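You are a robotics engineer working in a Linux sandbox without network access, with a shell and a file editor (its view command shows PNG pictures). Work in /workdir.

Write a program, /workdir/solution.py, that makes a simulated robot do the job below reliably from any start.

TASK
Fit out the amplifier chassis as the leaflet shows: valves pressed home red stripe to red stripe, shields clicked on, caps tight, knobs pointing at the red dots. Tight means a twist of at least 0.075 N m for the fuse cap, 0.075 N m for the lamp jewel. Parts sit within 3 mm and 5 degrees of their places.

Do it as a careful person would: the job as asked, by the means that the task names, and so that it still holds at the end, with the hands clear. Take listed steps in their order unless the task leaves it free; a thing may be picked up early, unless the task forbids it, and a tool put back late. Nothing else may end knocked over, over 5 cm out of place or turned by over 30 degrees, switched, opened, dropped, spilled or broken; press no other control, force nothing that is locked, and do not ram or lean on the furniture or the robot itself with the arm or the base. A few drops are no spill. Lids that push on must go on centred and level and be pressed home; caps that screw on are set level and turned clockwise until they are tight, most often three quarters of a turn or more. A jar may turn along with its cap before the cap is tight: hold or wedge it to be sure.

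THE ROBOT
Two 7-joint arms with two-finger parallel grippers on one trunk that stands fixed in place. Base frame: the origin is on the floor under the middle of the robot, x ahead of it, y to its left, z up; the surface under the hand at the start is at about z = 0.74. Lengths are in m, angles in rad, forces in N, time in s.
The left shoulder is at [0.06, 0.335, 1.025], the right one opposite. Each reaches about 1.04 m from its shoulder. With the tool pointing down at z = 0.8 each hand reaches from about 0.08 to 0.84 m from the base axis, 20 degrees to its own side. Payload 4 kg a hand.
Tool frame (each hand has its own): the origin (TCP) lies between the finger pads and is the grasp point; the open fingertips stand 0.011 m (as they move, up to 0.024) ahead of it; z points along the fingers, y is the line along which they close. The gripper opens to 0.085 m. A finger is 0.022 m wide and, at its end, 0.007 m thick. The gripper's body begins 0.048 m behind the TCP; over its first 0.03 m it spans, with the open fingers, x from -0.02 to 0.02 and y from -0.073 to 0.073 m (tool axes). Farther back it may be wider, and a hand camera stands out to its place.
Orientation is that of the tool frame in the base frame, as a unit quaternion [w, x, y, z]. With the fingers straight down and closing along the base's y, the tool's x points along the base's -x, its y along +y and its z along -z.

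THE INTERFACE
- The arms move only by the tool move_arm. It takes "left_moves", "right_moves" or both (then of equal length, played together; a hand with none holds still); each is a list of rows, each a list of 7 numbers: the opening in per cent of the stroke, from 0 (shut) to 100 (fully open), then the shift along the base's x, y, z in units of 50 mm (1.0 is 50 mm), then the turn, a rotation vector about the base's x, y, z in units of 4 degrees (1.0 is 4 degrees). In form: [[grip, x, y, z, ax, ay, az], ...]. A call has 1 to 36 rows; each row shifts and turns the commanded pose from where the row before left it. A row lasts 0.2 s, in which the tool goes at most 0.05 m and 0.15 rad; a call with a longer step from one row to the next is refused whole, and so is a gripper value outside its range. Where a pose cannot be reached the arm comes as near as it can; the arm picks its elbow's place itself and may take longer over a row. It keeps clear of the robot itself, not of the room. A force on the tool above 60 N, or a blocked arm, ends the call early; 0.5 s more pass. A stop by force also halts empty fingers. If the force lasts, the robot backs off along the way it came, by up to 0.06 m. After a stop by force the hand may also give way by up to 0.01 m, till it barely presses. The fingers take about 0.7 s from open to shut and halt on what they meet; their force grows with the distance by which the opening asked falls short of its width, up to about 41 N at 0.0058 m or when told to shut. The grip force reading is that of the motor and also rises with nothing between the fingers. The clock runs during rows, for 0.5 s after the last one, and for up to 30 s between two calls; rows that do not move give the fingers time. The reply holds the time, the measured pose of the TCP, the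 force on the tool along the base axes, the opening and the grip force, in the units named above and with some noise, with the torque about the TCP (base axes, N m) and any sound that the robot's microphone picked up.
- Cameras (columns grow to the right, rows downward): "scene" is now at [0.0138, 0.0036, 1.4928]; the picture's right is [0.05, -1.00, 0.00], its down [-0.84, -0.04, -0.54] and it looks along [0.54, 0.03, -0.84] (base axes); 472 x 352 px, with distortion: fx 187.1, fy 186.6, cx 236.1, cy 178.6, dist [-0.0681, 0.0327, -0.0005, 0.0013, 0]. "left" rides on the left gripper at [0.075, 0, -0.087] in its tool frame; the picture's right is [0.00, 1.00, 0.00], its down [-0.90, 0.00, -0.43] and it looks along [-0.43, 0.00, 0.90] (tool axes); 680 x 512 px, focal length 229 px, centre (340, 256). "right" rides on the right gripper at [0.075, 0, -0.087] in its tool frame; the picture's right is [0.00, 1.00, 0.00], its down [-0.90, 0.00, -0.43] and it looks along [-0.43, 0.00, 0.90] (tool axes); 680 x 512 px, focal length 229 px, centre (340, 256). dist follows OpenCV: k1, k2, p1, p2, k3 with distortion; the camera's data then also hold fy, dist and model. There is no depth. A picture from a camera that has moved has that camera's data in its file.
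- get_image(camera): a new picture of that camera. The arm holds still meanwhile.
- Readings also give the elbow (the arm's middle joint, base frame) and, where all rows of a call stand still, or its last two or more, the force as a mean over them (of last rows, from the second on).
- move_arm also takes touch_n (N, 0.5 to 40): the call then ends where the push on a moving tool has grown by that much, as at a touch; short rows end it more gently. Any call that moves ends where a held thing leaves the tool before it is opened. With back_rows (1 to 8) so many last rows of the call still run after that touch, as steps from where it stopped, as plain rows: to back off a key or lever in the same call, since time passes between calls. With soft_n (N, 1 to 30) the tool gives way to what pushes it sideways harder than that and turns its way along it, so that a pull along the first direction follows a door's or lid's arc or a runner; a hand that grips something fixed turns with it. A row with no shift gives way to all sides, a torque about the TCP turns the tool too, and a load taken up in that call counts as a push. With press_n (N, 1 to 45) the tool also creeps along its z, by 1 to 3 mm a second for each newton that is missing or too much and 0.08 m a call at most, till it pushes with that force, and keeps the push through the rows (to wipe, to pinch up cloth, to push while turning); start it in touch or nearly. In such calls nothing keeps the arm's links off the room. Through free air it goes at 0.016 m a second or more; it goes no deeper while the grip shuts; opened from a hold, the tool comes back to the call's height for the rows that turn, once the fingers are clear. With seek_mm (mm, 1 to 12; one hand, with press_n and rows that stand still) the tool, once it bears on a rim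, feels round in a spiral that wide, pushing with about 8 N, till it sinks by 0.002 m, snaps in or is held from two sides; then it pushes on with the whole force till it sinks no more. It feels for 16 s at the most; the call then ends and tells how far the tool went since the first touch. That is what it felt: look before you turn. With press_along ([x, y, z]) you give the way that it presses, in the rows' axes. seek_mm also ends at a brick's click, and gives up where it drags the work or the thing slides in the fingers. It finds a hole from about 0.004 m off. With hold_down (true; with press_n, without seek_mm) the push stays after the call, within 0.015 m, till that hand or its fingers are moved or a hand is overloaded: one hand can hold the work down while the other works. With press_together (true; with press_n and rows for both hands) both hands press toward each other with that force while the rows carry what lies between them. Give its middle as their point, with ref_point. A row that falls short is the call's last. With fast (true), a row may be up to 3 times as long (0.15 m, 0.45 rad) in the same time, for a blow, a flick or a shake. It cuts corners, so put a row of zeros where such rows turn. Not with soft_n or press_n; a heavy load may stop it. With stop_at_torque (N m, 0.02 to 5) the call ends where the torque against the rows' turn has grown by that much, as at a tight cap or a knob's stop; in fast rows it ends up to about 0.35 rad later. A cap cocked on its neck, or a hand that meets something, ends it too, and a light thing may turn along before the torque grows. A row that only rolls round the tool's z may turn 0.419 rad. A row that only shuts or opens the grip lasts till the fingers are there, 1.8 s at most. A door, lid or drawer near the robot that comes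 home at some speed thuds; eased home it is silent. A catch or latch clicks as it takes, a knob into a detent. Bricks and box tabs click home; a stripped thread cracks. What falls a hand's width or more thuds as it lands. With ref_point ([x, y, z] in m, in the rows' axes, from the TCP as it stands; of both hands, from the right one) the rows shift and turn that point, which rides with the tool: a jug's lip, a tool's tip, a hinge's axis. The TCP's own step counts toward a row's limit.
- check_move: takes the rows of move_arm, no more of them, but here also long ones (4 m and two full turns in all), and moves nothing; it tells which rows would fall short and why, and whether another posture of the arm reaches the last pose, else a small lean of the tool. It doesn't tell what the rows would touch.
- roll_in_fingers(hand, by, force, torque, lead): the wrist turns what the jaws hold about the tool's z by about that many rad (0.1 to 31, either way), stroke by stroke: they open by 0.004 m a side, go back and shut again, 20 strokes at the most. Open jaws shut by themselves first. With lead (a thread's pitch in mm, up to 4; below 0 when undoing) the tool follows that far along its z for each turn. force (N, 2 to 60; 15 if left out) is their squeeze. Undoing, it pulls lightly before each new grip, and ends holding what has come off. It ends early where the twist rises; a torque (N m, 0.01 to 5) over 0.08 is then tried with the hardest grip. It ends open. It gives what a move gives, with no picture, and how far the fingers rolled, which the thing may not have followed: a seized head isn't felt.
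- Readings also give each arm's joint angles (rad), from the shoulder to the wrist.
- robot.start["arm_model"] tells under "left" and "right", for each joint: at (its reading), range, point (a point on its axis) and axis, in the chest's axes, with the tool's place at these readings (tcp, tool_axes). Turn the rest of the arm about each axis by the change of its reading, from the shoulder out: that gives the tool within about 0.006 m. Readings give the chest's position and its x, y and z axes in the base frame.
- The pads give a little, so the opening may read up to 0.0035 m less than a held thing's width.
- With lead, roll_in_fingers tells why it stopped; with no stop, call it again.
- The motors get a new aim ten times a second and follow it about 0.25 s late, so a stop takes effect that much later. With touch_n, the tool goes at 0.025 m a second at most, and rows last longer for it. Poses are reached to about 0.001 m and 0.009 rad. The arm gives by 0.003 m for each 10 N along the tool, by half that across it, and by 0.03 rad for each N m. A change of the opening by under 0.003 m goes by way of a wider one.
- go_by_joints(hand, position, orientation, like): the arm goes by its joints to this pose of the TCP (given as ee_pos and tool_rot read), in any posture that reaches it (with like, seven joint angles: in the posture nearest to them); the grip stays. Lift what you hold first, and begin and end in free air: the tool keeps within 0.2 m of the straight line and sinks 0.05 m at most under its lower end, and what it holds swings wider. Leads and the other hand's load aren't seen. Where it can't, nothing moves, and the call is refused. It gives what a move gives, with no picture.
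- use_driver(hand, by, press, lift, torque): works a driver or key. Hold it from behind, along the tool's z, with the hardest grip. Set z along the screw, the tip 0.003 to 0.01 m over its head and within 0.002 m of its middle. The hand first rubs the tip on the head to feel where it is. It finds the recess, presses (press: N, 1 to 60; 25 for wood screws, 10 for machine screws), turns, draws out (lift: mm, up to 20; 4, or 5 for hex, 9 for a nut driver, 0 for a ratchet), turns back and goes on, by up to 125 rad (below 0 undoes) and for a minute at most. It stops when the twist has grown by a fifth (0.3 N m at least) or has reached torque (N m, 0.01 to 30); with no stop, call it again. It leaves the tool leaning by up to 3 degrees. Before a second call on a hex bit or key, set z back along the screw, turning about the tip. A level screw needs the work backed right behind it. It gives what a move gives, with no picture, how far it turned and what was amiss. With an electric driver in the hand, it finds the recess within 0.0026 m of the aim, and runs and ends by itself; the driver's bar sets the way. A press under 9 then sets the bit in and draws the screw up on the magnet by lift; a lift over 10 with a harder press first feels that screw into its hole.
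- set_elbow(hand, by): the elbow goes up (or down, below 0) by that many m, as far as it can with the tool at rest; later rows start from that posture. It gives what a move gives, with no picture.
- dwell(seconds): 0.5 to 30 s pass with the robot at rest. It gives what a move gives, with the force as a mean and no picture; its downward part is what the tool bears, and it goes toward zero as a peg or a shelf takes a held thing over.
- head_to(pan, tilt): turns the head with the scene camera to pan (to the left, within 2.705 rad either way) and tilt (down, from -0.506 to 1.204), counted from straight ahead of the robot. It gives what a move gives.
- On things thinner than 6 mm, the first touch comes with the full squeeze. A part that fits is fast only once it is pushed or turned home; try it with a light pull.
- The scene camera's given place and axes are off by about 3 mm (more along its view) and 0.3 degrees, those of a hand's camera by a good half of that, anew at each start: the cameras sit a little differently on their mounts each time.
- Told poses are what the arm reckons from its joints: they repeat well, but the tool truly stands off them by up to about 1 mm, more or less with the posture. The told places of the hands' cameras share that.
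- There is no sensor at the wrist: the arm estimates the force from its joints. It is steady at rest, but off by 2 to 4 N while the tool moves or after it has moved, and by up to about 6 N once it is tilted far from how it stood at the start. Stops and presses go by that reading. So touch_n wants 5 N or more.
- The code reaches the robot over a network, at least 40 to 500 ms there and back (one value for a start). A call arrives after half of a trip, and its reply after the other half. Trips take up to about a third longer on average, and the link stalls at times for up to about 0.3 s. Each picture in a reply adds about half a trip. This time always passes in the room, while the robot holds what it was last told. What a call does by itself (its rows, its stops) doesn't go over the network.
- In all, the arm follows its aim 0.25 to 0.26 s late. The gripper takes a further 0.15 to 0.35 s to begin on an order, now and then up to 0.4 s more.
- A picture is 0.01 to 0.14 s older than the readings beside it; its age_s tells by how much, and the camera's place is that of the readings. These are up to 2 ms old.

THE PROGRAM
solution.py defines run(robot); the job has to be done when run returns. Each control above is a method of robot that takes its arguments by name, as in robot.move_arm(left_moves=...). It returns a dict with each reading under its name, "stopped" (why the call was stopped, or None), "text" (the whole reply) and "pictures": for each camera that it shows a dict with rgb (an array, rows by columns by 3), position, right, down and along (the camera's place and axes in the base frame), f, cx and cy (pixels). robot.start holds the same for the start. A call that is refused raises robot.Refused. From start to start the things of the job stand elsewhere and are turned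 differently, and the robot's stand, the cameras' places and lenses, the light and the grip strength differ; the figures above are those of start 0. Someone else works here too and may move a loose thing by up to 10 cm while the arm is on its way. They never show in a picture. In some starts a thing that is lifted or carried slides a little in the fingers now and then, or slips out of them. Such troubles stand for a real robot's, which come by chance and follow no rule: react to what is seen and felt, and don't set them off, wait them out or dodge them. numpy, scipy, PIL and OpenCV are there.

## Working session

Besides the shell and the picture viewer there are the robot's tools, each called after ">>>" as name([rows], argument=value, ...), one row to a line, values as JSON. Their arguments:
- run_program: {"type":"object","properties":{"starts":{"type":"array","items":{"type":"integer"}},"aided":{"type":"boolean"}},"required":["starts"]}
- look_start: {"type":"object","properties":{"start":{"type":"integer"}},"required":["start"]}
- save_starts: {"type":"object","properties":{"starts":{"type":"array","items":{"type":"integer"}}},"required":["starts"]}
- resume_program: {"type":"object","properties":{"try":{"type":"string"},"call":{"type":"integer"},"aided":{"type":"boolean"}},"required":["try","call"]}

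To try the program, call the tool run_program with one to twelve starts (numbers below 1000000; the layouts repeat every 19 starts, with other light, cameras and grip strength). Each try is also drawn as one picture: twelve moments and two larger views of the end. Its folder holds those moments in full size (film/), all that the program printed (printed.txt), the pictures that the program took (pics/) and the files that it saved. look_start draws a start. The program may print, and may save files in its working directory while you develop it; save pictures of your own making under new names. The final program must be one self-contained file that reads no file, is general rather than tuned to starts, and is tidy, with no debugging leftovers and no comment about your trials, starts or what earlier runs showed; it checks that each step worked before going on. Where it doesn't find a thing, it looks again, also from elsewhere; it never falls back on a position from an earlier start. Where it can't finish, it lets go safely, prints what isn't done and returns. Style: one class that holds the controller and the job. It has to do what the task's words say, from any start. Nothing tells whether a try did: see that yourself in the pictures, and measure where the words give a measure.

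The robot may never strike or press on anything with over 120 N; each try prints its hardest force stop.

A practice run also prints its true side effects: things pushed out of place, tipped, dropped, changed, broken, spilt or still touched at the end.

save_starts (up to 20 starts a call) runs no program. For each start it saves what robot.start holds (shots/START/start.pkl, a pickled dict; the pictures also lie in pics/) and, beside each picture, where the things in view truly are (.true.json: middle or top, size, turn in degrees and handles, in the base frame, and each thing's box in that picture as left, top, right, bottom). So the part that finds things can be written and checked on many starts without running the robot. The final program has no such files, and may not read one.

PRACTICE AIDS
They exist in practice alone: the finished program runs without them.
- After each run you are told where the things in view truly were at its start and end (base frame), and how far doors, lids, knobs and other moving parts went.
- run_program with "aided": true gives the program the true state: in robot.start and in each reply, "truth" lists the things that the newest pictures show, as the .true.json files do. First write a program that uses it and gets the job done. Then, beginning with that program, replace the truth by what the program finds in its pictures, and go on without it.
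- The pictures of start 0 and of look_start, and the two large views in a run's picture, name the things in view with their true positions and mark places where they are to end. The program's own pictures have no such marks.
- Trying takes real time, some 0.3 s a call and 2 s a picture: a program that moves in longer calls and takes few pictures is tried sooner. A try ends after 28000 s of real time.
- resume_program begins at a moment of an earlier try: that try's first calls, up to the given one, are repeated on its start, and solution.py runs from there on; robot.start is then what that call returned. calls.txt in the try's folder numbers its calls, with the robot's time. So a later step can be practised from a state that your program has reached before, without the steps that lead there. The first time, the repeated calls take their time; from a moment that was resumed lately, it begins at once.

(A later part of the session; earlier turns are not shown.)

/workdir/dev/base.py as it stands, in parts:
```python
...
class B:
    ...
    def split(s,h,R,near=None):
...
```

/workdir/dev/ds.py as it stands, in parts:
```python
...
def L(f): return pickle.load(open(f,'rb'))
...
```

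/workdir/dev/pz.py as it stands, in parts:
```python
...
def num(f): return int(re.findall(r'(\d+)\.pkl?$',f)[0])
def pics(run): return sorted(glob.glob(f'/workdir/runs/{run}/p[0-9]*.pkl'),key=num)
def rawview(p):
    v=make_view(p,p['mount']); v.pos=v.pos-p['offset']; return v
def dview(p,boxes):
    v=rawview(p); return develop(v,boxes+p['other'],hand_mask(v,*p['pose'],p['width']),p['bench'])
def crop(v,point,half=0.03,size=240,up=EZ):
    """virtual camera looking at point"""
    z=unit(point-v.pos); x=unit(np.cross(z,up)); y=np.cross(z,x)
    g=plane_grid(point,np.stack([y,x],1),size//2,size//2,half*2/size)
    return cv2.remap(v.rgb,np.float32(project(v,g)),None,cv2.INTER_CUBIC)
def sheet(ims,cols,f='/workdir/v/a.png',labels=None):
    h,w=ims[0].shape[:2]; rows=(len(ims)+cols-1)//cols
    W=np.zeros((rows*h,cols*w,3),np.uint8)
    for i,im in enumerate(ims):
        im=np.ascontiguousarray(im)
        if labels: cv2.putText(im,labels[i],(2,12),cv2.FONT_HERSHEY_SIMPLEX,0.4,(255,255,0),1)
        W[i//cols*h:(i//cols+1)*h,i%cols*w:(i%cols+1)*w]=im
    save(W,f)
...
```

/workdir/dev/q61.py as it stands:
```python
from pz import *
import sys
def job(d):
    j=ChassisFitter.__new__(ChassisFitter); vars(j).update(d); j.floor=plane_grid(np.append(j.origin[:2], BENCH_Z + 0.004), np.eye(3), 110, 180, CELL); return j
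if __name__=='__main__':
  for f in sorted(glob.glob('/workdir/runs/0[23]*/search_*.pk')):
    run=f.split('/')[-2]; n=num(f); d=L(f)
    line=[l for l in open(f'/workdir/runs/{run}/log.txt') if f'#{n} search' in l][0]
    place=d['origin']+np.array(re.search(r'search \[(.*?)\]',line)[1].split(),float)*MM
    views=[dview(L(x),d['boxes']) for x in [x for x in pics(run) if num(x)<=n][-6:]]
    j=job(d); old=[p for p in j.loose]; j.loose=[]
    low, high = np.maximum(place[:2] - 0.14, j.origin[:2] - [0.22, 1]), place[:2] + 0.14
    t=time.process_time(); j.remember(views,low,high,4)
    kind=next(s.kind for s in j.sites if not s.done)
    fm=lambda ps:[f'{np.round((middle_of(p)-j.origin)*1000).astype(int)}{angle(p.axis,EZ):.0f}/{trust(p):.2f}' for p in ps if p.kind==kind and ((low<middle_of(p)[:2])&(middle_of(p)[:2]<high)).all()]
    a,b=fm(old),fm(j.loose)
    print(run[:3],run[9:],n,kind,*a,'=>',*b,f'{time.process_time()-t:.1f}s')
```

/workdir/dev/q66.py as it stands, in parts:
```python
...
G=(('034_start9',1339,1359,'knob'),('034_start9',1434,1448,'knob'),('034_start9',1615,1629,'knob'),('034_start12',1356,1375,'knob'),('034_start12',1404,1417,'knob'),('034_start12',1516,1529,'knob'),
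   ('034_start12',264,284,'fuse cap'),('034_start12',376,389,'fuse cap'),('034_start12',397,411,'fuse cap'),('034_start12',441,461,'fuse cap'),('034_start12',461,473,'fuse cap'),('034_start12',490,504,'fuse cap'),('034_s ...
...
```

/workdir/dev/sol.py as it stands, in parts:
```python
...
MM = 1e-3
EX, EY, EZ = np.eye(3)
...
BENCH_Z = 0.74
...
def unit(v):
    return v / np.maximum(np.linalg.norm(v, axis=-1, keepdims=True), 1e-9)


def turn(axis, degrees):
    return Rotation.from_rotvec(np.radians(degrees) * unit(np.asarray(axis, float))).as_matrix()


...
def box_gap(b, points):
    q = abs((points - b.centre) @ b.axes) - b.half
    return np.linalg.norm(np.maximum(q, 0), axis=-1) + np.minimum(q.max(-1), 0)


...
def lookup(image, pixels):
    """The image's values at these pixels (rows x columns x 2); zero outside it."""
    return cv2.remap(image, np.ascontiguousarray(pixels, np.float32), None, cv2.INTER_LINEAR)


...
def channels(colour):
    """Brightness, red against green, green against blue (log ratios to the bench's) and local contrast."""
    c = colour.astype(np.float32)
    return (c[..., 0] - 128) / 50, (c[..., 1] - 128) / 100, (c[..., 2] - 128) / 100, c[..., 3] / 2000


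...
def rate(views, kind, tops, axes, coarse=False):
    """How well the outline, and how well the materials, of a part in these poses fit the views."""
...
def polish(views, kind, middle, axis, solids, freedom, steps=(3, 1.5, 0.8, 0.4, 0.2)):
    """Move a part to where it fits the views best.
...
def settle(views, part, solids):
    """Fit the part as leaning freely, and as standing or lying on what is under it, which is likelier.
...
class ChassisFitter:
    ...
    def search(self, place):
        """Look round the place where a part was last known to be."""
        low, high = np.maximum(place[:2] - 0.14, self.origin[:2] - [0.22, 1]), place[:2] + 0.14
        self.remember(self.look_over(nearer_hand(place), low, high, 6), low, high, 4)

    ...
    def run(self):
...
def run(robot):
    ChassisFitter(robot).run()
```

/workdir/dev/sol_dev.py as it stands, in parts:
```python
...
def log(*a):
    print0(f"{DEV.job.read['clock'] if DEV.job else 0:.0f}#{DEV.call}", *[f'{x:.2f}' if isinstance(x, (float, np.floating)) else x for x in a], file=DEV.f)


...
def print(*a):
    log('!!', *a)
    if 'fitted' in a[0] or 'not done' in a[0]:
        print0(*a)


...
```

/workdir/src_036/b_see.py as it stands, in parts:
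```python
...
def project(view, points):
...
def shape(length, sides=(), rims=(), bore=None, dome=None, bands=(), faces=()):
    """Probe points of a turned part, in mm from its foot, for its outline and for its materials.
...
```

```bash
cd /workdir; grep -E '!!|SLIP|noway|short |REFUSED|push|missed|Trace|FAULT|fallen|unclear' runs/036_*/log.txt | grep -vE 'fitted|  check' | cut -c10-170 | grep -v 'is not there' | head -70; grep -c 'is not there' runs/036_*/log.txt; grep END runs/036_*/log.txt; ls runs/036_start609 | grep -v pk | head
```

```text
start609/log.txt:856#436 push left [-57 181 -28] [-17.5  -0.  -74.7] [-69.5 -19.    0. ]
start609/log.txt:1666#872   missed off [ 0.3 -1.2  6.1] F [1.8, 1.5, 1.7] [-0.53, 0.34, 0.12]
start609/log.txt:1668#873 !! knob: the fingers missed the knob
start609/log.txt:1704#893   missed off [0.3 0.7 6.9] F [1.2, -1.1, 1.2] [0.08, 0.21, -0.07]
start609/log.txt:1706#894 !! knob: the fingers missed the knob
start615/log.txt:191#138 push left [ 76 343 -28] [  30.     0.  -156.2] [ 19.3 -43.9   0. ]
start618/log.txt:9#8   noway left [-20   0  90] [-0.   0.   0.1] -> [-20 -70  90] [0. 0. 0.] route [70.5  0.3]
start618/log.txt:318#177 unclear right fuse@[-90 266 -36] tilt 0 tr 0.72
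start618/log.txt:318#177 !! fuse: the fuse is not plain to see
start618/log.txt:337#189 unclear right fuse@[-77 -23   3] tilt 90 tr 0.58
start618/log.txt:337#189 !! fuse: the fuse is not plain to see
start618/log.txt:365#203 unclear left fuse@[-78  24   3] tilt 90 tr 0.53
start618/log.txt:365#203 !! fuse: the fuse is not plain to see
start618/log.txt:387#217 unclear right fuse@[ 153 -396  -11] tilt 25 tr 0.59
start618/log.txt:387#217 !! fuse: the fuse is not plain to see
start618/log.txt:412#231 unclear left fuse@[-86 378 -53] tilt 90 tr 0.61
start618/log.txt:412#231 !! fuse: the fuse is not plain to see
start618/log.txt:1112#554 push right [-90 177 -28] [  0.  -17.5 136.5] [-49.6 -52.2   0. ]
start619/log.txt:1200#592 !! power valve: the power valve did not go in
start621/log.txt:180#138 push left [ 18 312 -29] [-17.5  -0.   87.4] [-71.9   3.3   0. ]
runs/036_start609/log.txt:0
runs/036_start610/log.txt:0
runs/036_start611/log.txt:0
runs/036_start613/log.txt:0
runs/036_start615/log.txt:0
runs/036_start616/log.txt:1
runs/036_start618/log.txt:1
runs/036_start619/log.txt:0
runs/036_start621/log.txt:0
runs/036_start609/log.txt:1916#1006 END cpu 118.01 real 1504.39 MB 273
runs/036_start610/log.txt:1548#873 END cpu 109.55 real 1355.73 MB 270
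runs/036_start611/log.txt:1604#881 END cpu 94.89 real 1318.36 MB 245
runs/036_start613/log.txt:1516#829 END cpu 87.42 real 1287.18 MB 267
runs/036_start615/log.txt:1429#875 END cpu 104.34 real 1153.96 MB 267
runs/036_start616/log.txt:1688#964 END cpu 109.79 real 1430.41 MB 272
runs/036_start618/log.txt:2246#1152 END cpu 142.17 real 1691.49 MB 286
runs/036_start619/log.txt:1716#867 END cpu 90.02 real 1371.05 MB 272
runs/036_start621/log.txt:1456#940 END cpu 102.90 real 1182.13 MB 264
calls.txt
film
film.png
log.txt
pics
printed.txt
solution.py
```

```bash
cd /workdir; sed -n 1,32p runs/036_start618/log.txt | cut -c1-420; sed -n 1,12p runs/036_start618/calls.txt | cut -c1-300; echo; grep -A22 -m1 'seen.*knob' <(awk -F'#' '$1>1630' runs/036_start609/log.txt) | cut -c1-220
```

```text
5#3   check left hand would fall short: row 5, 6, 7, 8, 9, 10, 11, 12, 13, 14, 15, 16, 17, 18 (row 5: joint 6, 7 at its end (1 is at the shoulder); short by 0.014 m and 0.227 rad; another posture of the arm reaches the last pose)
9#7   check left hand would fall short: row 2 (row 2: joint 7 at its end (1 is at the shoulder); short by 0.029 m and 0.0 rad; another posture of the arm reaches the last pose)
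9#8   check left hand would fall short: row 2, 3, 4, 5, 6, 7, 8, 9, 10, 11, 12, 13, 14, 27 (row 2: joint 6, 7 at its end (1 is at the shoulder); short by 0.003 m and 0.227 rad; another posture of the arm reaches the last pose)
9#8   noway left [-20   0  90] [-0.   0.   0.1] -> [-20 -70  90] [0. 0. 0.] route [70.5  0.3]
16#10   unwind left [0.075, 0.81, 1.592, 1.714, -0.813, 1.492, -2.923]
32#11   unwound left [-0.941, 0.363, -0.211, 1.677, 0.084, 1.115, 2.445]
53#23 calibrated left 5 [-1.3  1.6 -1.   0.9  2.3  2.6] [514.4   1.6 797. ] 0.05
120#66 survey left 14 [np.int64(290), -320] [ -4 240 -46]
120#66    rectifier[ 27 265  -2]0/1.05 power valve[ 90 324 -15]0/1.05 small valve[ 27 213 -14]0/0.99 power valve[ 85 213  -9]0/0.97 small valve[-65 312 -27]0/0.95 jewel[-171   91  -45]0/0.92 small valve[-103  141  -46]90/0.83 fuse[-91 265 -36]0/0.67 fuse[-76 -23   3]90/0.65 fuse[-76  27   3]90/0.65 thumb nut[114 259 -48]90/0.56 fuse[-90 386 -53]90/0.56
166#86 calibrated right 6 [ 0.8  0.9 -0.7 -1.  -4.2 -0.9] [515.9  -0.4 796.4] 0.07
227#128 survey right 14 [np.int64(290), np.int64(-132)] [ -4 240 -46]
227#128    thumb nut[  39 -350  -51]0/1.22 thumb nut[  95 -350  -51]0/1.19 thumb nut[ -17 -350  -51]0/1.19 thumb nut[ -73 -350  -51]0/1.11 knob[   7 -307  -48]0/1.08 bulb[-145 -126  -43]0/1.07 shield[  68 -221  -23]0/1.05 knob[ -42 -230  -48]0/1.04 shield[ 145 -237  -23]0/1.00 fuse cap[-110 -141  -47]0/1.00 knob[ -90 -250  -48]0/0.99 shield[ 192 -259  -23]0/0.97 knob[-136 -318  -48]0/0.94 knob[-138 -392  -46]90/0.69 
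261#141 seen right bulb@[-145 -126  -43] tilt 0 tr 1.04 sg inf was 1.07
261#141 grasp right slant 0 insert 0.51 [  0.   0. 150.]
271#145   glimpse 0.83 bulb@[-145 -126  -43] tilt 0 tr 1.06
278#149   shut 10.00 21.10 off [ 0.4 -0.2  0.3] F [-1.7, -0.5, 0.9]
281#150 on right insert 0.42 [   0.     0.2 -180. ]
284#153   hover bulb@[-58 -72  45] tilt 0 marks 7 [-0.3 -0.2  0. ]
286#155   > move_arm {'touch_n': 6} stopped in row 10 (right hand): the force on the tool changed by as much as was asked; the commanded pose now lies on the row's line, as far along as the tool got ['heard: snap']
289#155   touch [-0.1  0.2 -0.4] True [-0.6, 0.0, 2.3]
302#165 check bulb@[-58 -72  14] tilt 0 tr 0.87 sg inf off [-0.4  0.2  0. ] other 0.02 [-0.9  0.3 -0.7] 2.35 True
318#177 unclear right fuse@[-90 266 -36] tilt 0 tr 0.72
318#177 !! fuse: the fuse is not plain to see
337#189 unclear right fuse@[-77 -23   3] tilt 90 tr 0.58
337#189 !! fuse: the fuse is not plain to see
365#203 unclear left fuse@[-78  24   3] tilt 90 tr 0.53
365#203 !! fuse: the fuse is not plain to see
387#217 unclear right fuse@[ 153 -396  -11] tilt 25 tr 0.59
387#217 !! fuse: the fuse is not plain to see
412#231 unclear left fuse@[-86 378 -53] tilt 90 tr 0.61
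412#231 !! fuse: the fuse is not plain to see
481#273 survey left 14 [np.int64(290), np.int64(-132)] [ -4 240 -46]
1 1.1 s check_move
2 4.6 s move_arm
3 5.0 s check_move
4 5.4 s check_move
5 9.0 s move_arm
6 9.4 s get_image
7 10.0 s check_move
8 10.4 s check_move
9 10.8 s check_move
10 15.6 s move_arm
11 32.0 s go_by_joints
12 32.4 s check_move

1653#865 seen left knob@[-128  -97  -48] tilt 0 tr 0.72 mark 49.3 sg 0.39 was 0.98
1653#865 grasp left slant 0 insert 2.74 [   0.    0. -160.]
1660#869   glimpse 0.67 knob@[-128  -97  -48] tilt 0 tr 0.78 mark 49.3
1666#872   missed off [ 0.3 -1.2  6.1] F [1.8, 1.5, 1.7] [-0.53, 0.34, 0.12]
1668#873 !! knob: the fingers missed the knob
1690#887 seen right knob@[-114 -130  -48] tilt 0 tr 0.81 mark 71.8 sg 0.36 was 0.85
1690#887 grasp right slant 0 insert 3.56 [   0.    0. -160.]
1699#891   glimpse 0.65 knob@[-114 -130  -48] tilt 0 tr 0.84 mark 71.8
1704#893   missed off [0.3 0.7 6.9] F [1.2, -1.1, 1.2] [0.08, 0.21, -0.07]
1706#894 !! knob: the fingers missed the knob
1724#907 seen right knob@[-114 -130  -48] tilt 0 tr 0.74 mark 71.9 sg 0.36 was 0.81
1724#907 grasp right slant 20 stand 4.01 [-10.  -17.3 -30. ]
1736#911   glimpse 0.67 knob@[-114 -130  -48] tilt 0 tr 0.79 mark 71.8
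1743#914   shut 20.40 28.50 off [-0.1  0.1  0.7] F [1.1, -0.9, 0.6]
1745#915 on right stand 2.47 [-19.8  -0.  -90. ]
1752#918   down knob@[-145  -30  -48] tilt 0 tr 1.00 mark 11.7 above -0.20
1787#936 seen left knob@[-146  -30  -48] tilt 0 tr 0.86 mark 11.5 sg 0.41 was 1.00
1787#936 grasp left slant 0 insert 0.74 [  0.   0. 150.]
1794#940   glimpse 0.76 knob@[-146  -30  -48] tilt 0 tr 0.92 mark 11.6
1801#943   shut 20.70 28.90 off [-0.4 -0.2  0.2] F [1.1, -1.3, 1.4]
1803#944 on left insert 0.42 [  0.1   0.1 140. ]
1807#947   load knob@[-58  72  44] tilt 0 mark 0.1 turned 0.08 sg 0.90
1807#947   hover knob@[-58  72  44] tilt 0 mark 0.2 marks 4 [-0.2 -0.3  0. ]
```

```bash
cd /workdir; sed -n 33,48p runs/036_start618/log.txt | cut -c1-300; grep -E 'seen' runs/036_start618/log.txt | cut -c1-120 | head -30; echo;  grep -E 'survey|^[0-9#]*    |seen.*knob|check knob' runs/036_start609/log.txt | cut -c1-500 | grep -v '  check '| head -30; ls runs/036_start618/p17* runs/036_start609/p86*; cat dev/pz.py
```

```text
481#273    power valve[ 90 324 -15]0/1.08 power valve[ 85 213  -9]0/1.06 rectifier[ 27 265  -2]0/1.04 small valve[-65 312 -27]0/1.00 jewel[-171   92  -45]0/0.96 small valve[ 28 212 -14]0/0.95 small valve[-104  138  -46]90/0.83 fuse[-91 265 -36]0/0.78 fuse[-77  26   3]90/0.66 fuse[-76 -23   3]90/0.65
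556#317 survey right 14 [np.int64(290), np.int64(-132)] [ -4 240 -46]
556#317    thumb nut[  39 -350  -51]0/1.20 thumb nut[ -18 -350  -51]0/1.18 thumb nut[  95 -350  -51]0/1.15 thumb nut[ -74 -350  -51]0/1.11 knob[   7 -306  -48]0/1.05 knob[ -90 -250  -48]0/1.03 knob[ -42 -230  -48]0/1.03 fuse cap[-110 -141  -47]0/1.03 shield[  68 -221  -23]0/1.02 shield[ 145 -236  -2
587#329 seen right fuse@[-90 266 -36] tilt 0 tr 0.77 sg inf was 0.78
587#329 grasp right slant 0 insert 0.84 [ 0.  0. 30.]
599#333   glimpse 0.74 fuse@[-90 266 -36] tilt 0 tr 0.87
607#337   shut 6.30 20.00 off [ 0.7 -0.1 -0. ] F [-1.8, 0.4, -0.8]
610#338 on right insert 0.37 [-0.1  0.  90. ]
622#342   hover fuse@[ -60 -122   53] tilt 0 marks 3 [-0.6 -0.2  0. ]
628#345   touch [ 0.1  0.3 -0. ] False [-1.2, -0.9, 1.6]
630#346   press [ 0.2  0.4 -0. ] False [-2.6, -1.5, 7.0]
643#356 check fuse@[ -58 -122   15] tilt 0 tr 0.83 sg inf off [-0.4  0.2  0. ] other 0.06 [-1.  -0.6 -1.7] 3.79 True
660#368 seen right jewel@[-171   92  -45] tilt 0 tr 0.86 sg inf was 0.96
660#368 grasp right slant 0 insert 0.72 [  0.   0. 110.]
668#372   glimpse 0.67 jewel@[-171   92  -45] tilt 0 tr 0.86
675#375   shut 20.40 21.20 off [-0.5  0.4 -0.2] F [-1.8, -1.2, 0.0]
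261#141 seen right bulb@[-145 -126  -43] tilt 0 tr 1.04 sg inf was 1.07
587#329 seen right fuse@[-90 266 -36] tilt 0 tr 0.77 sg inf was 0.78
660#368 seen right jewel@[-171   92  -45] tilt 0 tr 0.86 sg inf was 0.96
783#406 seen right fuse cap@[-110 -141  -47] tilt 0 tr 1.00 sg inf was 1.03
914#447 seen left small valve@[-65 312 -27] tilt 0 tr 1.01 mark -18.8 sg 0.81 was 1.02
1031#512 seen left small valve@[ 27 214 -14] tilt 0 tr 1.09 mark 144.8 sg 0.62 was 0.95
1112#554 seen right small valve@[-104  137  -46] tilt 90 tr 0.90 mark None sg inf was 0.95
1226#614 seen right small valve@[-120   94  -46] tilt 90 tr 0.84 mark None sg inf was 0.77
1369#683 seen right shield@[  67 -221  -23] tilt 0 tr 0.96 sg inf was 1.02
1438#720 seen right shield@[ 191 -259  -23] tilt 0 tr 0.90 sg inf was 0.96
1509#759 seen right shield@[ 145 -236  -23] tilt 0 tr 0.82 sg inf was 0.97
1588#799 seen left power valve@[ 85 213  -9] tilt 0 tr 0.86 mark 125.3 sg 0.39 was 0.99
1666#839 seen left power valve@[ 91 324 -15] tilt 0 tr 0.95 mark 61.6 sg 0.50 was 1.08
1805#911 seen left rectifier@[ 27 266  -2] tilt 0 tr 1.01 mark -156.4 sg 0.47 was 1.02
1975#998 seen left knob@[ -42 -230  -48] tilt 0 tr 0.86 mark -31.0 sg 0.42 was 1.04
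2038#1036 seen right knob@[ -51 -309  -48] tilt 0 tr 0.87 mark -42.2 sg 0.41 was 0.97
2122#1086 seen right knob@[   7 -306  -48] tilt 0 tr 0.88 mark -132.3 sg 0.38 was 0.93
2185#1122 seen right knob@[-137 -318  -48] tilt 0 tr 0.90 mark 140.3 sg 0.40 was 0.95

101#68 survey left 14 [np.int64(210), -320] [-18 238 -46]
101#68    power valve[ 67 204  -9]0/1.06 bulb[-159  223  -43]0/1.05 rectifier[ 14 261  -2]0/1.05 power valve[144 257 -15]0/1.04 small valve[-66 362 -27]0/1.01 small valve[  9 209 -14]0/0.87 fuse[-102  273  -36]0/0.82 small valve[-96 158 -46]90/0.75
204#131 survey right 14 [np.int64(210), np.int64(-212)] [-18 238 -46]
204#131    thumb nut[  39 -350  -51]0/1.21 thumb nut[  95 -350  -51]0/1.14 thumb nut[ -17 -350  -51]0/1.13 knob[  37 -309  -48]0/1.07 thumb nut[ -73 -350  -51]0/1.05 fuse cap[ -78 -230  -47]0/1.04 jewel[-168  -92  -45]0/1.00 knob[-164 -139  -48]0/1.00 knob[-141 -290  -48]0/0.98 shield[  40 -208  -23]0/0.98 shield[ 150 -294  -23]0/0.97 shield[  97 -240  -23]0/0.96 knob[-114 -130  -48]0/0.93 knob[-138 -391  -46]90/0.67 bulb[6 1 5]90/0.65 bulb[-148 -394  -52]90/0.63 shield[ 14 -51  38]90/0.56
1522#789 seen left knob@[-141 -290  -48] tilt 0 tr 0.94 mark -58.3 sg 0.38 was 0.85
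1561#812 check knob@[-58 118  11] tilt 0 tr 0.78 mark -0.8 sg 0.50 off [-0.4 -0.2  0. ] other 0.01 [-0.2 -0.3  0.3] 1.92 True
1584#826 seen right knob@[  37 -309  -48] tilt 0 tr 0.87 mark -77.3 sg 0.39 was 1.07
1630#851 check knob@[-58 -20  11] tilt 0 tr 0.86 mark -0.8 sg 0.48 off [-0.4 -0.2  0. ] other 0.01 [-0.7  0.1  0.4] 0.54 True
1653#865 seen left knob@[-128  -97  -48] tilt 0 tr 0.72 mark 49.3 sg 0.39 was 0.98
1690#887 seen right knob@[-114 -130  -48] tilt 0 tr 0.81 mark 71.8 sg 0.36 was 0.85
1724#907 seen right knob@[-114 -130  -48] tilt 0 tr 0.74 mark 71.9 sg 0.36 was 0.81
1787#936 seen left knob@[-146  -30  -48] tilt 0 tr 0.86 mark 11.5 sg 0.41 was 1.00
1822#959 check knob@[-59  71  11] tilt 0 tr 0.77 mark -0.7 sg 0.49 off [-0.6 -0.6  0. ] other 0.04 [-0.6  0.2  1.2] 5.93 True
1858#976 seen right knob@[-128  -97  -48] tilt 0 tr 0.88 mark 49.4 sg 0.40 was 0.82
1912#1004 check knob@[-58  26  11] tilt 0 tr 0.79 mark 0.3 sg 0.51 off [-0.2 -0.2  0. ] other 0.02 [-0.4 -0.3  0.1] 3.20 True
runs/036_start609/p86.pkl
runs/036_start609/p862.pkl
runs/036_start609/p865.pkl
runs/036_start609/p869.pkl
runs/036_start618/p17.pkl
runs/036_start618/p171.pkl
runs/036_start618/p174.pkl
runs/036_start618/p177.pkl
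"""helpers on job pictures"""
from ds import *
import re
def num(f): return int(re.findall(r'(\d+)\.pkl?$',f)[0])
def pics(run): return sorted(glob.glob(f'/workdir/runs/{run}/p[0-9]*.pkl'),key=num)
def rawview(p):
    v=make_view(p,p['mount']); v.pos=v.pos-p['offset']; return v
def dview(p,boxes):
    v=rawview(p); return develop(v,boxes+p['other'],hand_mask(v,*p['pose'],p['width']),p['bench'])
def crop(v,point,half=0.03,size=240,up=EZ):
    """virtual camera looking at point"""
    z=unit(point-v.pos); x=unit(np.cross(z,up)); y=np.cross(z,x)
    g=plane_grid(point,np.stack([y,x],1),size//2,size//2,half*2/size)
    return cv2.remap(v.rgb,np.float32(project(v,g)),None,cv2.INTER_CUBIC)
def sheet(ims,cols,f='/workdir/v/a.png',labels=None):
    h,w=ims[0].shape[:2]; rows=(len(ims)+cols-1)//cols
    W=np.zeros((rows*h,cols*w,3),np.uint8)
    for i,im in enumerate(ims):
        im=np.ascontiguousarray(im)
        if labels: cv2.putText(im,labels[i],(2,12),cv2.FONT_HERSHEY_SIMPLEX,0.4,(255,255,0),1)
        W[i//cols*h:(i//cols+1)*h,i%cols*w:(i%cols+1)*w]=im
    save(W,f)
TN={'fuse':'fuse','pilot bulb':'bulb','fuse cap':'fuse cap','lamp jewel':'jewel','small valve':'small valve','valve shield':'shield','power valve':'power valve','rectifier valve':'rectifier','amplifier knob':'knob'}
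def shots(run,a,b,name,pick=lambda t:True,half=0.045,size=220,up=EX):
    ims,lab=[],[]
    for f in pics(run):
        if a<=num(f)<=b:
            p=L(f); T=[t for t in p['truth'] or [] if TN.get(t['name'])==name and pick(t)]
            if T:
                v=rawview(p); t=min(T,key=lambda t:np.linalg.norm(t['centre']-v.pos)); ims.append(crop(v,np.array(t['centre']),half,size,up)); lab.append(f"{run[4:]} {num(f)} t{t['tilt']} d{np.linalg.norm(t['centre']-v.pos):.2f}")
    return ims,lab
```

```bash
cd /workdir/dev; export OMP_NUM_THREADS=1 OPENBLAS_NUM_THREADS=1; python3 - <<'E'
from pz import *
ims=[];lab=[]
d=L(sorted(glob.glob('/workdir/runs/036_start618/grasp_*.pk'),key=num)[0]); o=d['origin']
for f in pics('036_start618'):
    if 166<num(f)<=177 or 317<num(f)<=333:
        v=rawview(L(f)); ims.append(crop(v,o+np.array([-90,266,-30])*MM,.03,220,EZ)); lab.append(f'{num(f)} d{np.linalg.norm(v.pos-o-np.array([-90,266,-30])*MM):.2f}')
ims=ims[:10];lab=lab[:10]
while len(ims)<10: ims.append(ims[0]*0); lab.append('')
d=L(sorted(glob.glob('/workdir/runs/036_start609/grasp_*.pk'),key=num)[0]); o=d['origin']
for f in pics('036_start609'):
    if num(f) in (862,865,869,891,911):
        v=rawview(L(f)); ims.append(crop(v,o+np.array([-121,-113,-48])*MM,.06,220,EX)); lab.append(f'{num(f)}')
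sheet(ims,5,labels=lab)
E
```

```text
(no output)
```

View /workdir/v/a.png

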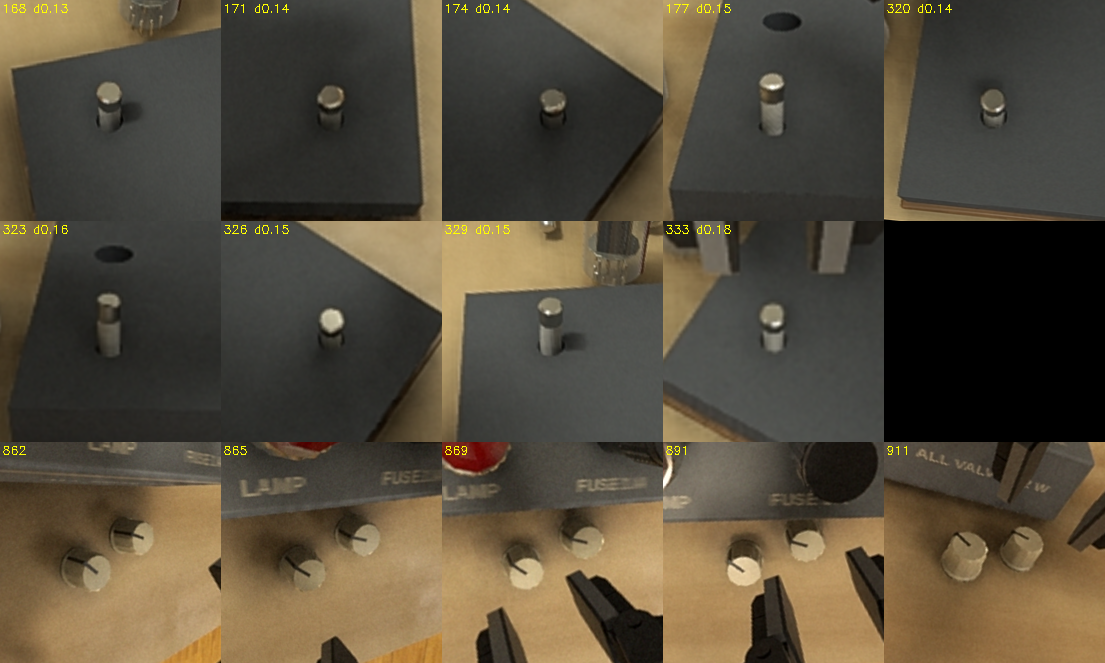

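```bash
cd /workdir; export OMP_NUM_THREADS=1 OPENBLAS_NUM_THREADS=1; python3 - <<'E'
import re,glob,numpy as np,collections
R=collections.defaultdict(list)
for f in sorted(glob.glob('runs/0[23]*/log.txt')):
    for l in open(f):
        m=re.search(r' seen \w+ (.*?)@.*? tilt (\d+) tr (\S+).* was (\S+)',l)
        if m: R[m[1]].append((float(m[3]),float(m[4]),int(m[2]),f[5:-8]))
for k,v in R.items():
    a=np.array([x[:2] for x in v]); print(k,len(v),'seen',np.round(np.percentile(a[:,0],[0,5,25,50]),2),'was',np.round(np.percentile(a[:,1],[0,5,25,50]),2))
print(sorted(R['fuse'],key=lambda x:x[0]+x[1])[:10])
E
grep -h 'unclear' runs/0[23]*/log.txt | cut -c1-110 | awk '{print $4,$5}' | sed 's/@.*//' | sort | uniq -c; sed -n 40,105p src/b_see.py; sed -n 242,300p src/b_see.py
```

```text
bulb 117 seen [0.84 0.91 0.95 0.99] was [0.64 0.81 0.89 0.97]
fuse 87 seen [0.64 0.68 0.74 0.8 ] was [0.64 0.74 0.8  0.85]
jewel 91 seen [0.71 0.78 0.84 0.87] was [0.77 0.85 0.92 0.97]
fuse cap 110 seen [0.79 0.84 0.93 0.99] was [0.81 0.87 0.96 1.  ]
small valve 255 seen [0.65 0.79 0.9  1.  ] was [0.65 0.8  0.92 0.99]
shield 240 seen [0.71 0.78 0.83 0.88] was [0.72 0.82 0.87 0.93]
power valve 151 seen [0.7  0.8  0.91 0.96] was [0.57 0.84 0.93 1.  ]
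rectifier 79 seen [0.79 0.88 1.   1.05] was [0.62 0.8  0.93 1.  ]
knob 356 seen [0.65 0.74 0.81 0.85] was [0.69 0.8  0.89 0.94]
[(0.64, 0.64, 0, '029_start118'), (0.7, 0.7, 0, '028_start110'), (0.65, 0.85, 0, '022_start42'), (0.7, 0.81, 0, '020_start43'), (0.68, 0.83, 0, '030_start234'), (0.7, 0.82, 0, '034_start15'), (0.79, 0.74, 130, '032_start0'), (0.77, 0.76, 90, '032_start9'), (0.69, 0.85, 0, '022_start62'), (0.81, 0.73, 0, '028_start108')]
      8 bulb
     31 fuse
      2 fuse cap
      2 jewel
     28 knob
      2 power valve
    floor = np.minimum((BENCH_Z - view.pos[2]) / np.minimum(rays[..., 2], -1e-6), 2).astype(np.float32)
    depth = floor.copy()
    for b in boxes:
        ahead = (corners(b) - view.pos) @ view.axes[:, 2]
        if ahead.max() < 0:
            continue
        window = np.s_[:, :]
        if ahead.min() > 0.01:
            outline = np.maximum(project(view, corners(b)) / 2, 0).astype(int)
            (u0, v0), (u1, v1) = outline.min(0), outline.max(0) + 2
            window = np.s_[v0:v1, u0:u1]
        start, near, far = (view.pos - b.centre) @ b.axes, 0, 9
        for k in range(3):
            step = 1 / (rays[window] @ b.axes[:, k].astype(np.float32) + 1e-9)
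            middle, half = -float(start[k]) * step, float(b.half[k]) * abs(step)
            near, far = np.maximum(near, middle - half), np.minimum(far, middle + half)
        depth[window] = np.where(near < far, np.minimum(depth[window], near), depth[window])
    view.depth = (cv2.resize(depth, (columns, rows)) * 1000 * ~view.hidden).astype(np.uint16)
    return (cv2.resize(np.uint8((depth == floor) & (floor < 0.6)), (columns, rows)) > 0) & ~view.hidden


def hand_mask(view, tcp, axes, width):
    mask = np.zeros(view.rgb.shape[:2], np.uint8)
    for b in hand_boxes(width):
        if b.name in ('palm', 'finger', 'link'):
            outline = np.clip(project(view, tcp + corners(b) @ axes.T), -5000, 5000).astype(np.int32)
            cv2.fillConvexPoly(mask, cv2.convexHull(outline), 1)
    return cv2.dilate(mask, np.ones((5, 5), np.uint8)) > 0


def develop(view, boxes, hidden, bench_colour):
    """Add the maps that the part finder reads; colours are taken relative to the bench's."""
    view.hidden = hidden
    bench = set_depth(view, boxes)
    light = np.log(blur(view.rgb.astype(np.float32), 0.6) + 8)
    colour = light @ np.array([[1 / 3, 1, 0], [1 / 3, -1, 1], [1 / 3, 0, -1]], np.float32)
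    wood = colour[bench & (colour[..., 2] > 0.25) & (colour[..., 1] > 0.08)][::7]
    view.bench_colour = np.median(wood, 0) if len(wood) > 500 else bench_colour
    colour -= view.bench_colour
    level = np.exp(colour[..., 0] / 2)
    busy = blur(np.minimum(abs(level - blur(level, 2)), 0.12), 1.5)
    view.colour = np.clip(np.dstack([colour * [50, 100, 100] + 128, busy * 2000]) + 0.5, 0, 255).astype(np.uint8)
    shade = np.dstack([2 * level, 1.2 * colour[..., 1] * level, 1.2 * colour[..., 2] * level])
    maps = []
    for sigma, floor in ((0.6, 0.02), (2.0, 0.01)):
        gy, gx = np.gradient(blur(shade, sigma), axis=(0, 1))
        xx, yy, xy = (gx * gx).sum(2), (gy * gy).sum(2), (gx * gy).sum(2)
        strength = np.sqrt(xx + yy) + 1e-6
        scale = 60 / strength / (blur(strength, 1.5 + sigma) + floor)
        maps += [(xx - yy) * scale, 2 * xy * scale]
    view.edges = np.clip(np.dstack(maps) + 128.5, 0, 255).astype(np.uint8)
    return view


def channels(colour):
    """Brightness, red against green, green against blue (log ratios to the bench's) and local contrast."""
    c = colour.astype(np.float32)
    return (c[..., 0] - 128) / 50, (c[..., 1] - 128) / 100, (c[..., 2] - 128) / 100, c[..., 3] / 2000


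def likeness(colour, ranges):
    """How well the colours fit a material, from 0 to 1."""
    levels = channels(np.arange(256)[:, None].repeat(4, 1))
    fit = 1
    for k, (level, (low, high), soft) in enumerate(zip(levels, ranges, (0.2, 0.05, 0.06, 0.015))):
        fit = fit * np.exp(-((level - np.clip(level, low, high)) / soft) ** 2)[colour[..., k]]
    """How well the outline, and how well the materials, of a part in these poses fit the views."""
    model = MODELS[kind]
    pos, rot = np.array([v.pos for v in views]), np.array([v.axes for v in views])
    top, axis = (tops - pos[:, None]) @ rot, axes @ rot
    eye = -unit(top)
    cos = np.sum(eye * axis, -1, keepdims=True)
    sin = np.sqrt(np.maximum(1 - cos * cos, 0))
    toward = unit(eye - cos * axis)
    upward = (sin * axis - cos * toward) * np.hypot(model.squash * sin, cos)
    basis = np.stack([top, axis, toward, np.cross(axis, toward), upward], 2).astype(np.float32)
    aspect = np.concatenate([np.ones_like(cos), sin, np.maximum(cos, 0), np.maximum(-cos, 0),
                             ramp(cos, -0.1, 0.1), ramp(-cos, -0.1, 0.1)], -1).astype(np.float32)

    def read(table, layer):
        p = table @ basis
        q = p[..., :2] / np.maximum(p[..., 2:], 1e-3)
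        pixels = [np.float32(v.f) * k + np.float32(v.c) for v, k in zip(views, q)]
        depth = np.array([lookup(v.depth, k) for v, k in zip(views, pixels)])
        values = np.array([lookup(getattr(v, layer), k) for v, k in zip(views, pixels)])
        return q, values, (depth > p[..., 2] * 1000 - 4) & (p[..., 2] > 0.03)

    q, e, seen = read(model.points, 'edges')
    e = e[..., 2 * coarse:2 * coarse + 2] - np.float32(128)
    t = model.tangents @ basis
    tx, ty = t[..., 0] - q[..., 0] * t[..., 2], t[..., 1] - q[..., 1] * t[..., 2]
    edge = (e[..., 0] * (ty * ty - tx * tx) - e[..., 1] * 2 * tx * ty) / (tx * tx + ty * ty + 1e-20) / 60
    weight = aspect @ model.weights.T
    weight /= weight.sum(-1, keepdims=True) + 1e-6
    outline = (edge * weight * seen).sum((0, 2)) / ((weight * seen).sum((0, 2)) + 0.3)
    total, amount = 0, 0.3
    for material, table, weight in model.patches:
        _, colour, seen = read(table, 'colour')
        weight = seen * np.maximum(aspect @ weight, 0)[..., None] / len(table)
        total = total + (likeness(colour, MATERIALS[material]) * weight).sum((0, 2))
        amount = amount + weight.sum((0, 2))
    return outline, total / amount


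def length_of(kind):
    return SHAPES[kind]['length'] * MM


def radius_of(kind):
    return max(side[2] for side in SHAPES[kind]['sides']) * MM


def is_long(kind):
    return length_of(kind) > 0.05


def is_squat(kind):
    return length_of(kind) < 0.025


def middle_of(part):
    return part.top - part.axis * length_of(part.kind) / 2


def lowest(kind, tops, axes):
```

```bash
cd /workdir/dev; export OMP_NUM_THREADS=1 OPENBLAS_NUM_THREADS=1; sed -n 300,400p ../src/b_see.py | grep -v '^$'; cat > q74.py <<'E'
from q66 import *
import re,os
def shrink(v,mid,r=45):
    u=project(v,mid[None])[0].astype(int); u0,v0=np.clip(u-r,0,None)
    w=Record(**vars(v))
    for n in('edges','colour','depth','hidden','rgb'): setattr(w,n,np.ascontiguousarray(getattr(v,n)[v0:v0+2*r,u0:u0+2*r]))
    w.c=v.c-[u0,v0]; return w
def one(run):
    S=[]; G=sorted(glob.glob(f'/workdir/runs/{run}/grasp_*.pk'),key=num)
    if not G: return S
    d=L(G[-1]); B,o=d['boxes'],d['origin']; F=pics(run)
    for l in open(f'/workdir/runs/{run}/log.txt'):
        m=re.match(r'\d+#(\d+) (seen|unclear) \w+ (fuse)@\[(.*?)\] tilt (\d+) tr (\S+)',l)
        if not m: continue
        c=int(m[1]); mid=o+np.array(m[4].split(),float)*MM; rack=[b for b in B if b.name=='rack']
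        inrack=rack and box_gap(rack[0],mid-.005*EZ)<0 and int(m[5])<10
        cls='rack' if inrack else 'loose' if m[2]=='seen' else 'false'
        try: V=[shrink(dview(L(f),B),mid,60) for f in [f for f in F if num(f)<=c][-4:]]
        except Exception as e: continue
        V=[v for v in V if min(v.rgb.shape[:2])>10]
        S.append(Record(cls=cls,run=run,c=c,V=V,B=B,mid=mid,tilt=int(m[5]),was=float(m[6])))
    return S
if __name__=='__main__':
    from multiprocessing import Pool
    runs=[os.path.basename(r) for r in sorted(glob.glob('/workdir/runs/0[23]*_*'))]
    S=sum(Pool(2).map(one,runs,1),[]); pickle.dump(S,open('/workdir/v/fuses.pk','wb'))
    import collections; print(collections.Counter(s.cls for s in S))
E
time python3 q74.py; grep -n "def make_view" -A14 ../src/b_see.py; grep -n "def project" -A10 ../src/b_see.py
```

```text
def lowest(kind, tops, axes):
    spec = SHAPES[kind]
    rings = [(s, r) for s0, s1, r0, r1 in spec['sides'] for s, r in ((s0, r0), (s1, r1))] + [(0, 4), (spec['length'], 2)]
    s, radius = np.array(rings).T * MM
    up = axes[..., 2:]
    return (tops[..., 2:] + (s - length_of(kind)) * up - radius * np.sqrt(np.maximum(1 - up * up, 0))).min(-1)
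def balls(kind, tops, axes):
    """Centres and radius of a row of balls that fills the part."""
    length = length_of(kind)
    radius = min(radius_of(kind), length / 2)
    depths = np.linspace(radius, length - SHAPES[kind]['sides'][0][0] * MM / 2 - radius, int(1.5 * length / radius))
    return tops[..., None, :] - depths[:, None] * axes[..., None, :], radius
def merit(views, kind, tops, axes, solids, coarse=False):
    """The fit to the views; where solids are given, less a penalty for being sunk into them or afloat."""
    outline, material = rate(views, kind, tops, axes, coarse)
    score = outline + 0.5 * material
    if solids is None:
        return score
    gaps = [lowest(kind, tops, axes) - BENCH_Z]
    centres, radius = balls(kind, tops, axes)
    for b in solids:
        gap = box_gap(b, centres).min(-1) - radius
        gaps.append(np.where(axes[:, 2] > 0.999, np.maximum(gap, 0), gap) if b.name == 'rack' and kind in IN_RACK else gap)
    gaps = np.array(gaps)
    return score - 60 * np.maximum(-0.002 - gaps, 0).sum(0) - 25 * np.maximum(gaps.min(0) - 0.005, 0)
def polish(views, kind, middle, axis, solids, freedom, steps=(3, 1.5, 0.8, 0.4, 0.2)):
    """Move a part to where it fits the views best.
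    It may 'slide' level, 'sidle' across the first view, 'shift' any way, 'swivel' as it lies, or go 'free'.
    """
    half = length_of(kind) / 2
    if solids is not None:
        solids = [b for b in solids if box_gap(b, middle) < half + 0.03]
    for step in steps:
        for _ in range(6):
            u, v = across(axis)
            sideways = unit(np.cross(axis, middle - views[0].pos))
            shifts = {'slide': (EX, EY), 'sidle': (sideways,), 'swivel': (u, axis)}.get(freedom, (u, v, axis))
            tilts = {'swivel': (u,), 'free': (u, v)}.get(freedom, ())
            lever = step * MM / 2 / max(half, 0.012)
            moves = [(np.zeros(3), axis)] + [(s * step * MM * d, axis) for d in shifts for s in (-1, 1)]
            moves += [(s * lever * half * end * d, unit(axis + s * lever * d)) for d in tilts for s in (-1, 1) for end in (-1, 1)]
            middles, axes = middle + np.array([m[0] for m in moves]), np.array([m[1] for m in moves])
            score = merit(views, kind, middles + half * axes, axes, solids, coarse=step > 2)
            best = score.argmax()
            middle, axis = middles[best], axes[best]
            if best == 0:
                break
    return Record(kind=kind, top=middle + half * axis, axis=axis, score=score[best], mark=None)
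def appeal(views, part):
    """The score by which poses of one part are compared; where its foot is in sight, that counts too."""
    if part.kind not in FEET or part.axis[2] > 0.75:
        return part.score
    return part.score + 0.4 * rate(views, part.kind + ' foot', part.top[None], part.axis[None])[0][0] - 0.1
def settle(views, part, solids):
    """Fit the part as leaning freely, and as standing or lying on what is under it, which is likelier.
    A squat part looks much alike from all sides, so it is tried in every way that it can rest.
    """
    kind, half = part.kind, length_of(part.kind) / 2
    ends = (1, -1) if part.axis[2] < 0.75 else (1,)
    frees = [polish(views, kind, middle_of(part), end * part.axis, solids, 'free') for end in ends]
    frees.append(polish(views, kind, middle_of(part), part.axis, solids, 'free', (0.8, 0.4, 0.2)))
    free = max(frees, key=lambda p: appeal(views, p))
    middle, rests, squat = middle_of(free), [], is_squat(kind)
    levels = [BENCH_Z] + [b.centre[2] + b.half[2] for b in solids
                          if b.axes[2, 2] > 0.99 and box_gap(b, np.array([*middle[:2], b.centre[2]])) < 0.003]
    if free.axis[2] > 0.75:
        if kind in IN_RACK and any(b.name == 'rack' and box_gap(b, free.top - 1.8 * half * EZ) < 0.01 for b in solids):
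            levels.append(BENCH_Z + IN_RACK[kind] * MM)
        rests += [([*free.top[:2], z + half], EZ, 'slide', 0.1) for z in levels]
    if free.axis[2] < -0.75 or squat:
        rests += [([*middle[:2], z + half], axis, 'slide', bonus) for z in levels for axis, bonus in ((-EZ, 0.05), (EZ, 0.1))]
    if abs(free.axis[2]) < 0.6 or squat:
        rests += [([*middle[:2], z + radius_of(kind)], turn(EZ, bearing(free.axis) + degrees) @ EX, 'swivel', 0.08)
                  for z in levels for degrees in range(0, 360, 45 if squat else 180)]
    fits = [free]
    for start, axis, freedom, bonus in rests:
        if abs(start[2] - middle[2]) < 0.008:
            fits.append(polish(views, kind, np.array(start), axis, solids, freedom))
            fits[-1].score += bonus
    free.score -= 0.12 * (half < 0.02)
    return max(fits, key=lambda p: appeal(views, p))
def refit(views, part, solids, hinges, most):
    """The best of many fits, begun with the part tilted by up to so many degrees about each hinge and slid along itself."""
    half = length_of(part.kind) / 2
    axes = [turn(hinge, degrees) @ part.axis for hinge in hinges for degrees in range(-most, most + 1, 4)]
    starts = [(middle_of(part) + end * half * (part.axis - axis) - slid * axis, axis)
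              for axis in axes for end, slid in product((-0.6, 0, 0.6), (0, 0.006, 0.014))]
Counter({'rack': 84, 'false': 25, 'loose': 9})
4:def make_view(picture, mount=np.zeros(6)):
5-    """A picture with its camera; mount is the camera's correction (shift, turn) in its own axes."""
6-    axes = Rotation.from_matrix(np.stack([picture[k] for k in ('right', 'down', 'along')], 1)).as_matrix()
7-    return Record(rgb=picture['rgb'], pos=picture['position'] + axes @ mount[:3],
8-                  axes=axes @ Rotation.from_rotvec(mount[3:]).as_matrix(), dist=picture.get('dist'),
9-                  f=np.array([picture['f'], picture.get('fy', picture['f'])]),
10-                  c=np.array([picture['cx'], picture['cy']]) - 0.5)
11-
12-
13-def project(view, points):
14-    p = (points - view.pos) @ view.axes
15-    q = p[..., :2] / np.maximum(p[..., 2:], 1e-3)
16-    if view.dist is not None:
17-        k1, k2, p1, p2, k3 = view.dist
18-        x, y = q[..., 0], q[..., 1]
13:def project(view, points):
14-    p = (points - view.pos) @ view.axes
15-    q = p[..., :2] / np.maximum(p[..., 2:], 1e-3)
16-    if view.dist is not None:
17-        k1, k2, p1, p2, k3 = view.dist
18-        x, y = q[..., 0], q[..., 1]
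19-        r = x * x + y * y
20-        g = 1 + r * (k1 + r * (k2 + r * k3))
21-        q = np.stack([x * g + 2 * p1 * x * y + p2 * (r + 2 * x * x), y * g + p1 * (r + 2 * y * y) + 2 * p2 * x * y], -1)
22-    return q * view.f + view.c
23-
real	0m30.710s
user	0m44.452s
sys	0m10.466s
```

```bash
cd /workdir/dev; export OMP_NUM_THREADS=1 OPENBLAS_NUM_THREADS=1; cat > q75.py <<'E'
from q66 import *
S=L('/workdir/v/fuses.pk')
def fit(s):
    if s.cls=='rack':
        p=polish(s.V,'fuse',np.array([*s.mid[:2],BENCH_Z+.020]),EZ,s.B,'slide'); p.score+=.1; return p
    if not hasattr(s,'axis'):
        s.axis=max([polish(s.V,'fuse',s.mid,turn(EZ,d)@turn(EX,s.tilt)@EZ,s.B,'shift',(1.5,)) for d in range(0,360,15)],key=lambda p:p.score).axis
    return settle(s.V,Record(kind='fuse',top=s.mid+s.axis*.016,axis=s.axis),s.B)
def ev(name):
    out={}
    for s in S:
        p=fit(s); o,m=rate(s.V,'fuse',p.top[None],p.axis[None]); out.setdefault(s.cls,[]).append((p.score,o[0],m[0]))
    print(name)
    for k in('rack','loose','false'):
        a=np.array(out[k]); q=[0,5,25,50] if k!='false' else [100,90,50]
        print('  ',k,'score',np.round(np.percentile(a[:,0],q),2),'outline',np.round(np.percentile(a[:,1],q),2),'mat',np.round(np.percentile(a[:,2],q),2))
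def colours(cls,spots):
    C=[]
    for s in S:
        if s.cls!=cls: continue
        p=fit(s)
        for v in s.V:
            eye=unit(v.pos-p.top); toward=unit(eye-p.axis*(eye@p.axis))
            pts=np.array([p.top-p.axis*d*MM+toward*r*MM for d,r in spots])
            C.append(np.array(channels(lookup(v.colour,np.float32(project(v,pts))))).T)
    C=np.array(C)
    for k,sp in enumerate(spots): print(cls,sp,*[np.round(np.percentile(C[:,k,j],[5,25,50,75,95]),2) for j in range(3)])
if __name__=='__main__':
    ev('now'); colours('rack',[(0,0),(0,1.3),(0,-1.3),(3,3),(9,3),(12,3),(14,3)]); colours('loose',[(3,3),(9,3),(16,3),(28,3)]); colours('false',[(0,0),(3,3),(9,3),(16,3)])
    print([(s.run,s.tilt,s.was) for s in S if s.cls=='loose']); print(sorted([(s.was,s.run[4:],s.tilt) for s in S if s.cls=='false'])[::-1][:8])
E
python3 q75.py
```

```text
Traceback (most recent call last):
  File "/workdir/dev/q75.py", line 29, in <module>
    ev('now'); colours('rack',[(0,0),(0,1.3),(0,-1.3),(3,3),(9,3),(12,3),(14,3)]); colours('loose',[(3,3),(9,3),(16,3),(28,3)]); colours('false',[(0,0),(3,3),(9,3),(16,3)])
    ~~^^^^^^^
  File "/workdir/dev/q75.py", line 12, in ev
    p=fit(s); o,m=rate(s.V,'fuse',p.top[None],p.axis[None]); out.setdefault(s.cls,[]).append((p.score,o[0],m[0]))
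  File "/workdir/dev/q75.py", line 5, in fit
    p=polish(s.V,'fuse',np.array([*s.mid[:2],BENCH_Z+.020]),EZ,s.B,'slide'); p.score+=.1; return p
  File "/workdir/dev/sol.py", line 459, in polish
    sideways = unit(np.cross(axis, middle - views[0].pos))
                                            ~~~~~^^^
IndexError: list index out of range
```

```bash
cd /workdir/dev; export OMP_NUM_THREADS=1 OPENBLAS_NUM_THREADS=1; sed -i "s|^S=L('/workdir/v/fuses.pk')|S=[s for s in L('/workdir/v/fuses.pk') if len(s.V)>2]; print(len(S))|" q75.py; python3 q75.py
```

```text
114
now
   rack score [0.81 0.93 1.06 1.16] outline [0.44 0.6  0.69 0.76] mat [0.28 0.38 0.52 0.6 ]
   loose score [1.12 1.12 1.14 1.19] outline [0.59 0.61 0.71 0.78] mat [0.64 0.65 0.78 0.81]
   false score [0.93 0.87 0.8 ] outline [0.64 0.58 0.36] mat [0.95 0.92 0.83]Traceback (most recent call last):
  File "/workdir/dev/q75.py", line 29, in <module>
    ev('now'); colours('rack',[(0,0),(0,1.3),(0,-1.3),(3,3),(9,3),(12,3),(14,3)]); colours('loose',[(3,3),(9,3),(16,3),(28,3)]); colours('false',[(0,0),(3,3),(9,3),(16,3)])
               ~~~~~~~^^^^^^^^^^^^^^^^^^^^^^^^^^^^^^^^^^^^^^^^^^^^^^^^^^^^^^^^^^^
  File "/workdir/dev/q75.py", line 25, in colours
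    C.append(np.array(channels(lookup(v.colour,np.float32(project(v,pts))))).T)
                               ~~~~~~^^^^^^^^^^^^^^^^^^^^^^^^^^^^^^^^^^^^^
  File "/workdir/dev/sol.py", line 144, in lookup
    return cv2.remap(image, np.ascontiguousarray(pixels, np.float32), None, cv2.INTER_LINEAR)
           ~~~~~~~~~^^^^^^^^^^^^^^^^^^^^^^^^^^^^^^^^^^^^^^^^^^^^^^^^^^^^^^^^^^^^^^^^^^^^^^^^^
cv2.error: OpenCV(4.12.0) /io/opencv/modules/imgproc/src/imgwarp.cpp:1821: error: (-215:Assertion failed) ((map1.type() == CV_32FC2 || map1.type() == CV_16SC2) && map2.empty()) || (map1.type() == CV_32FC1 && map2.type() == CV_32FC1) in function 'remap'
```

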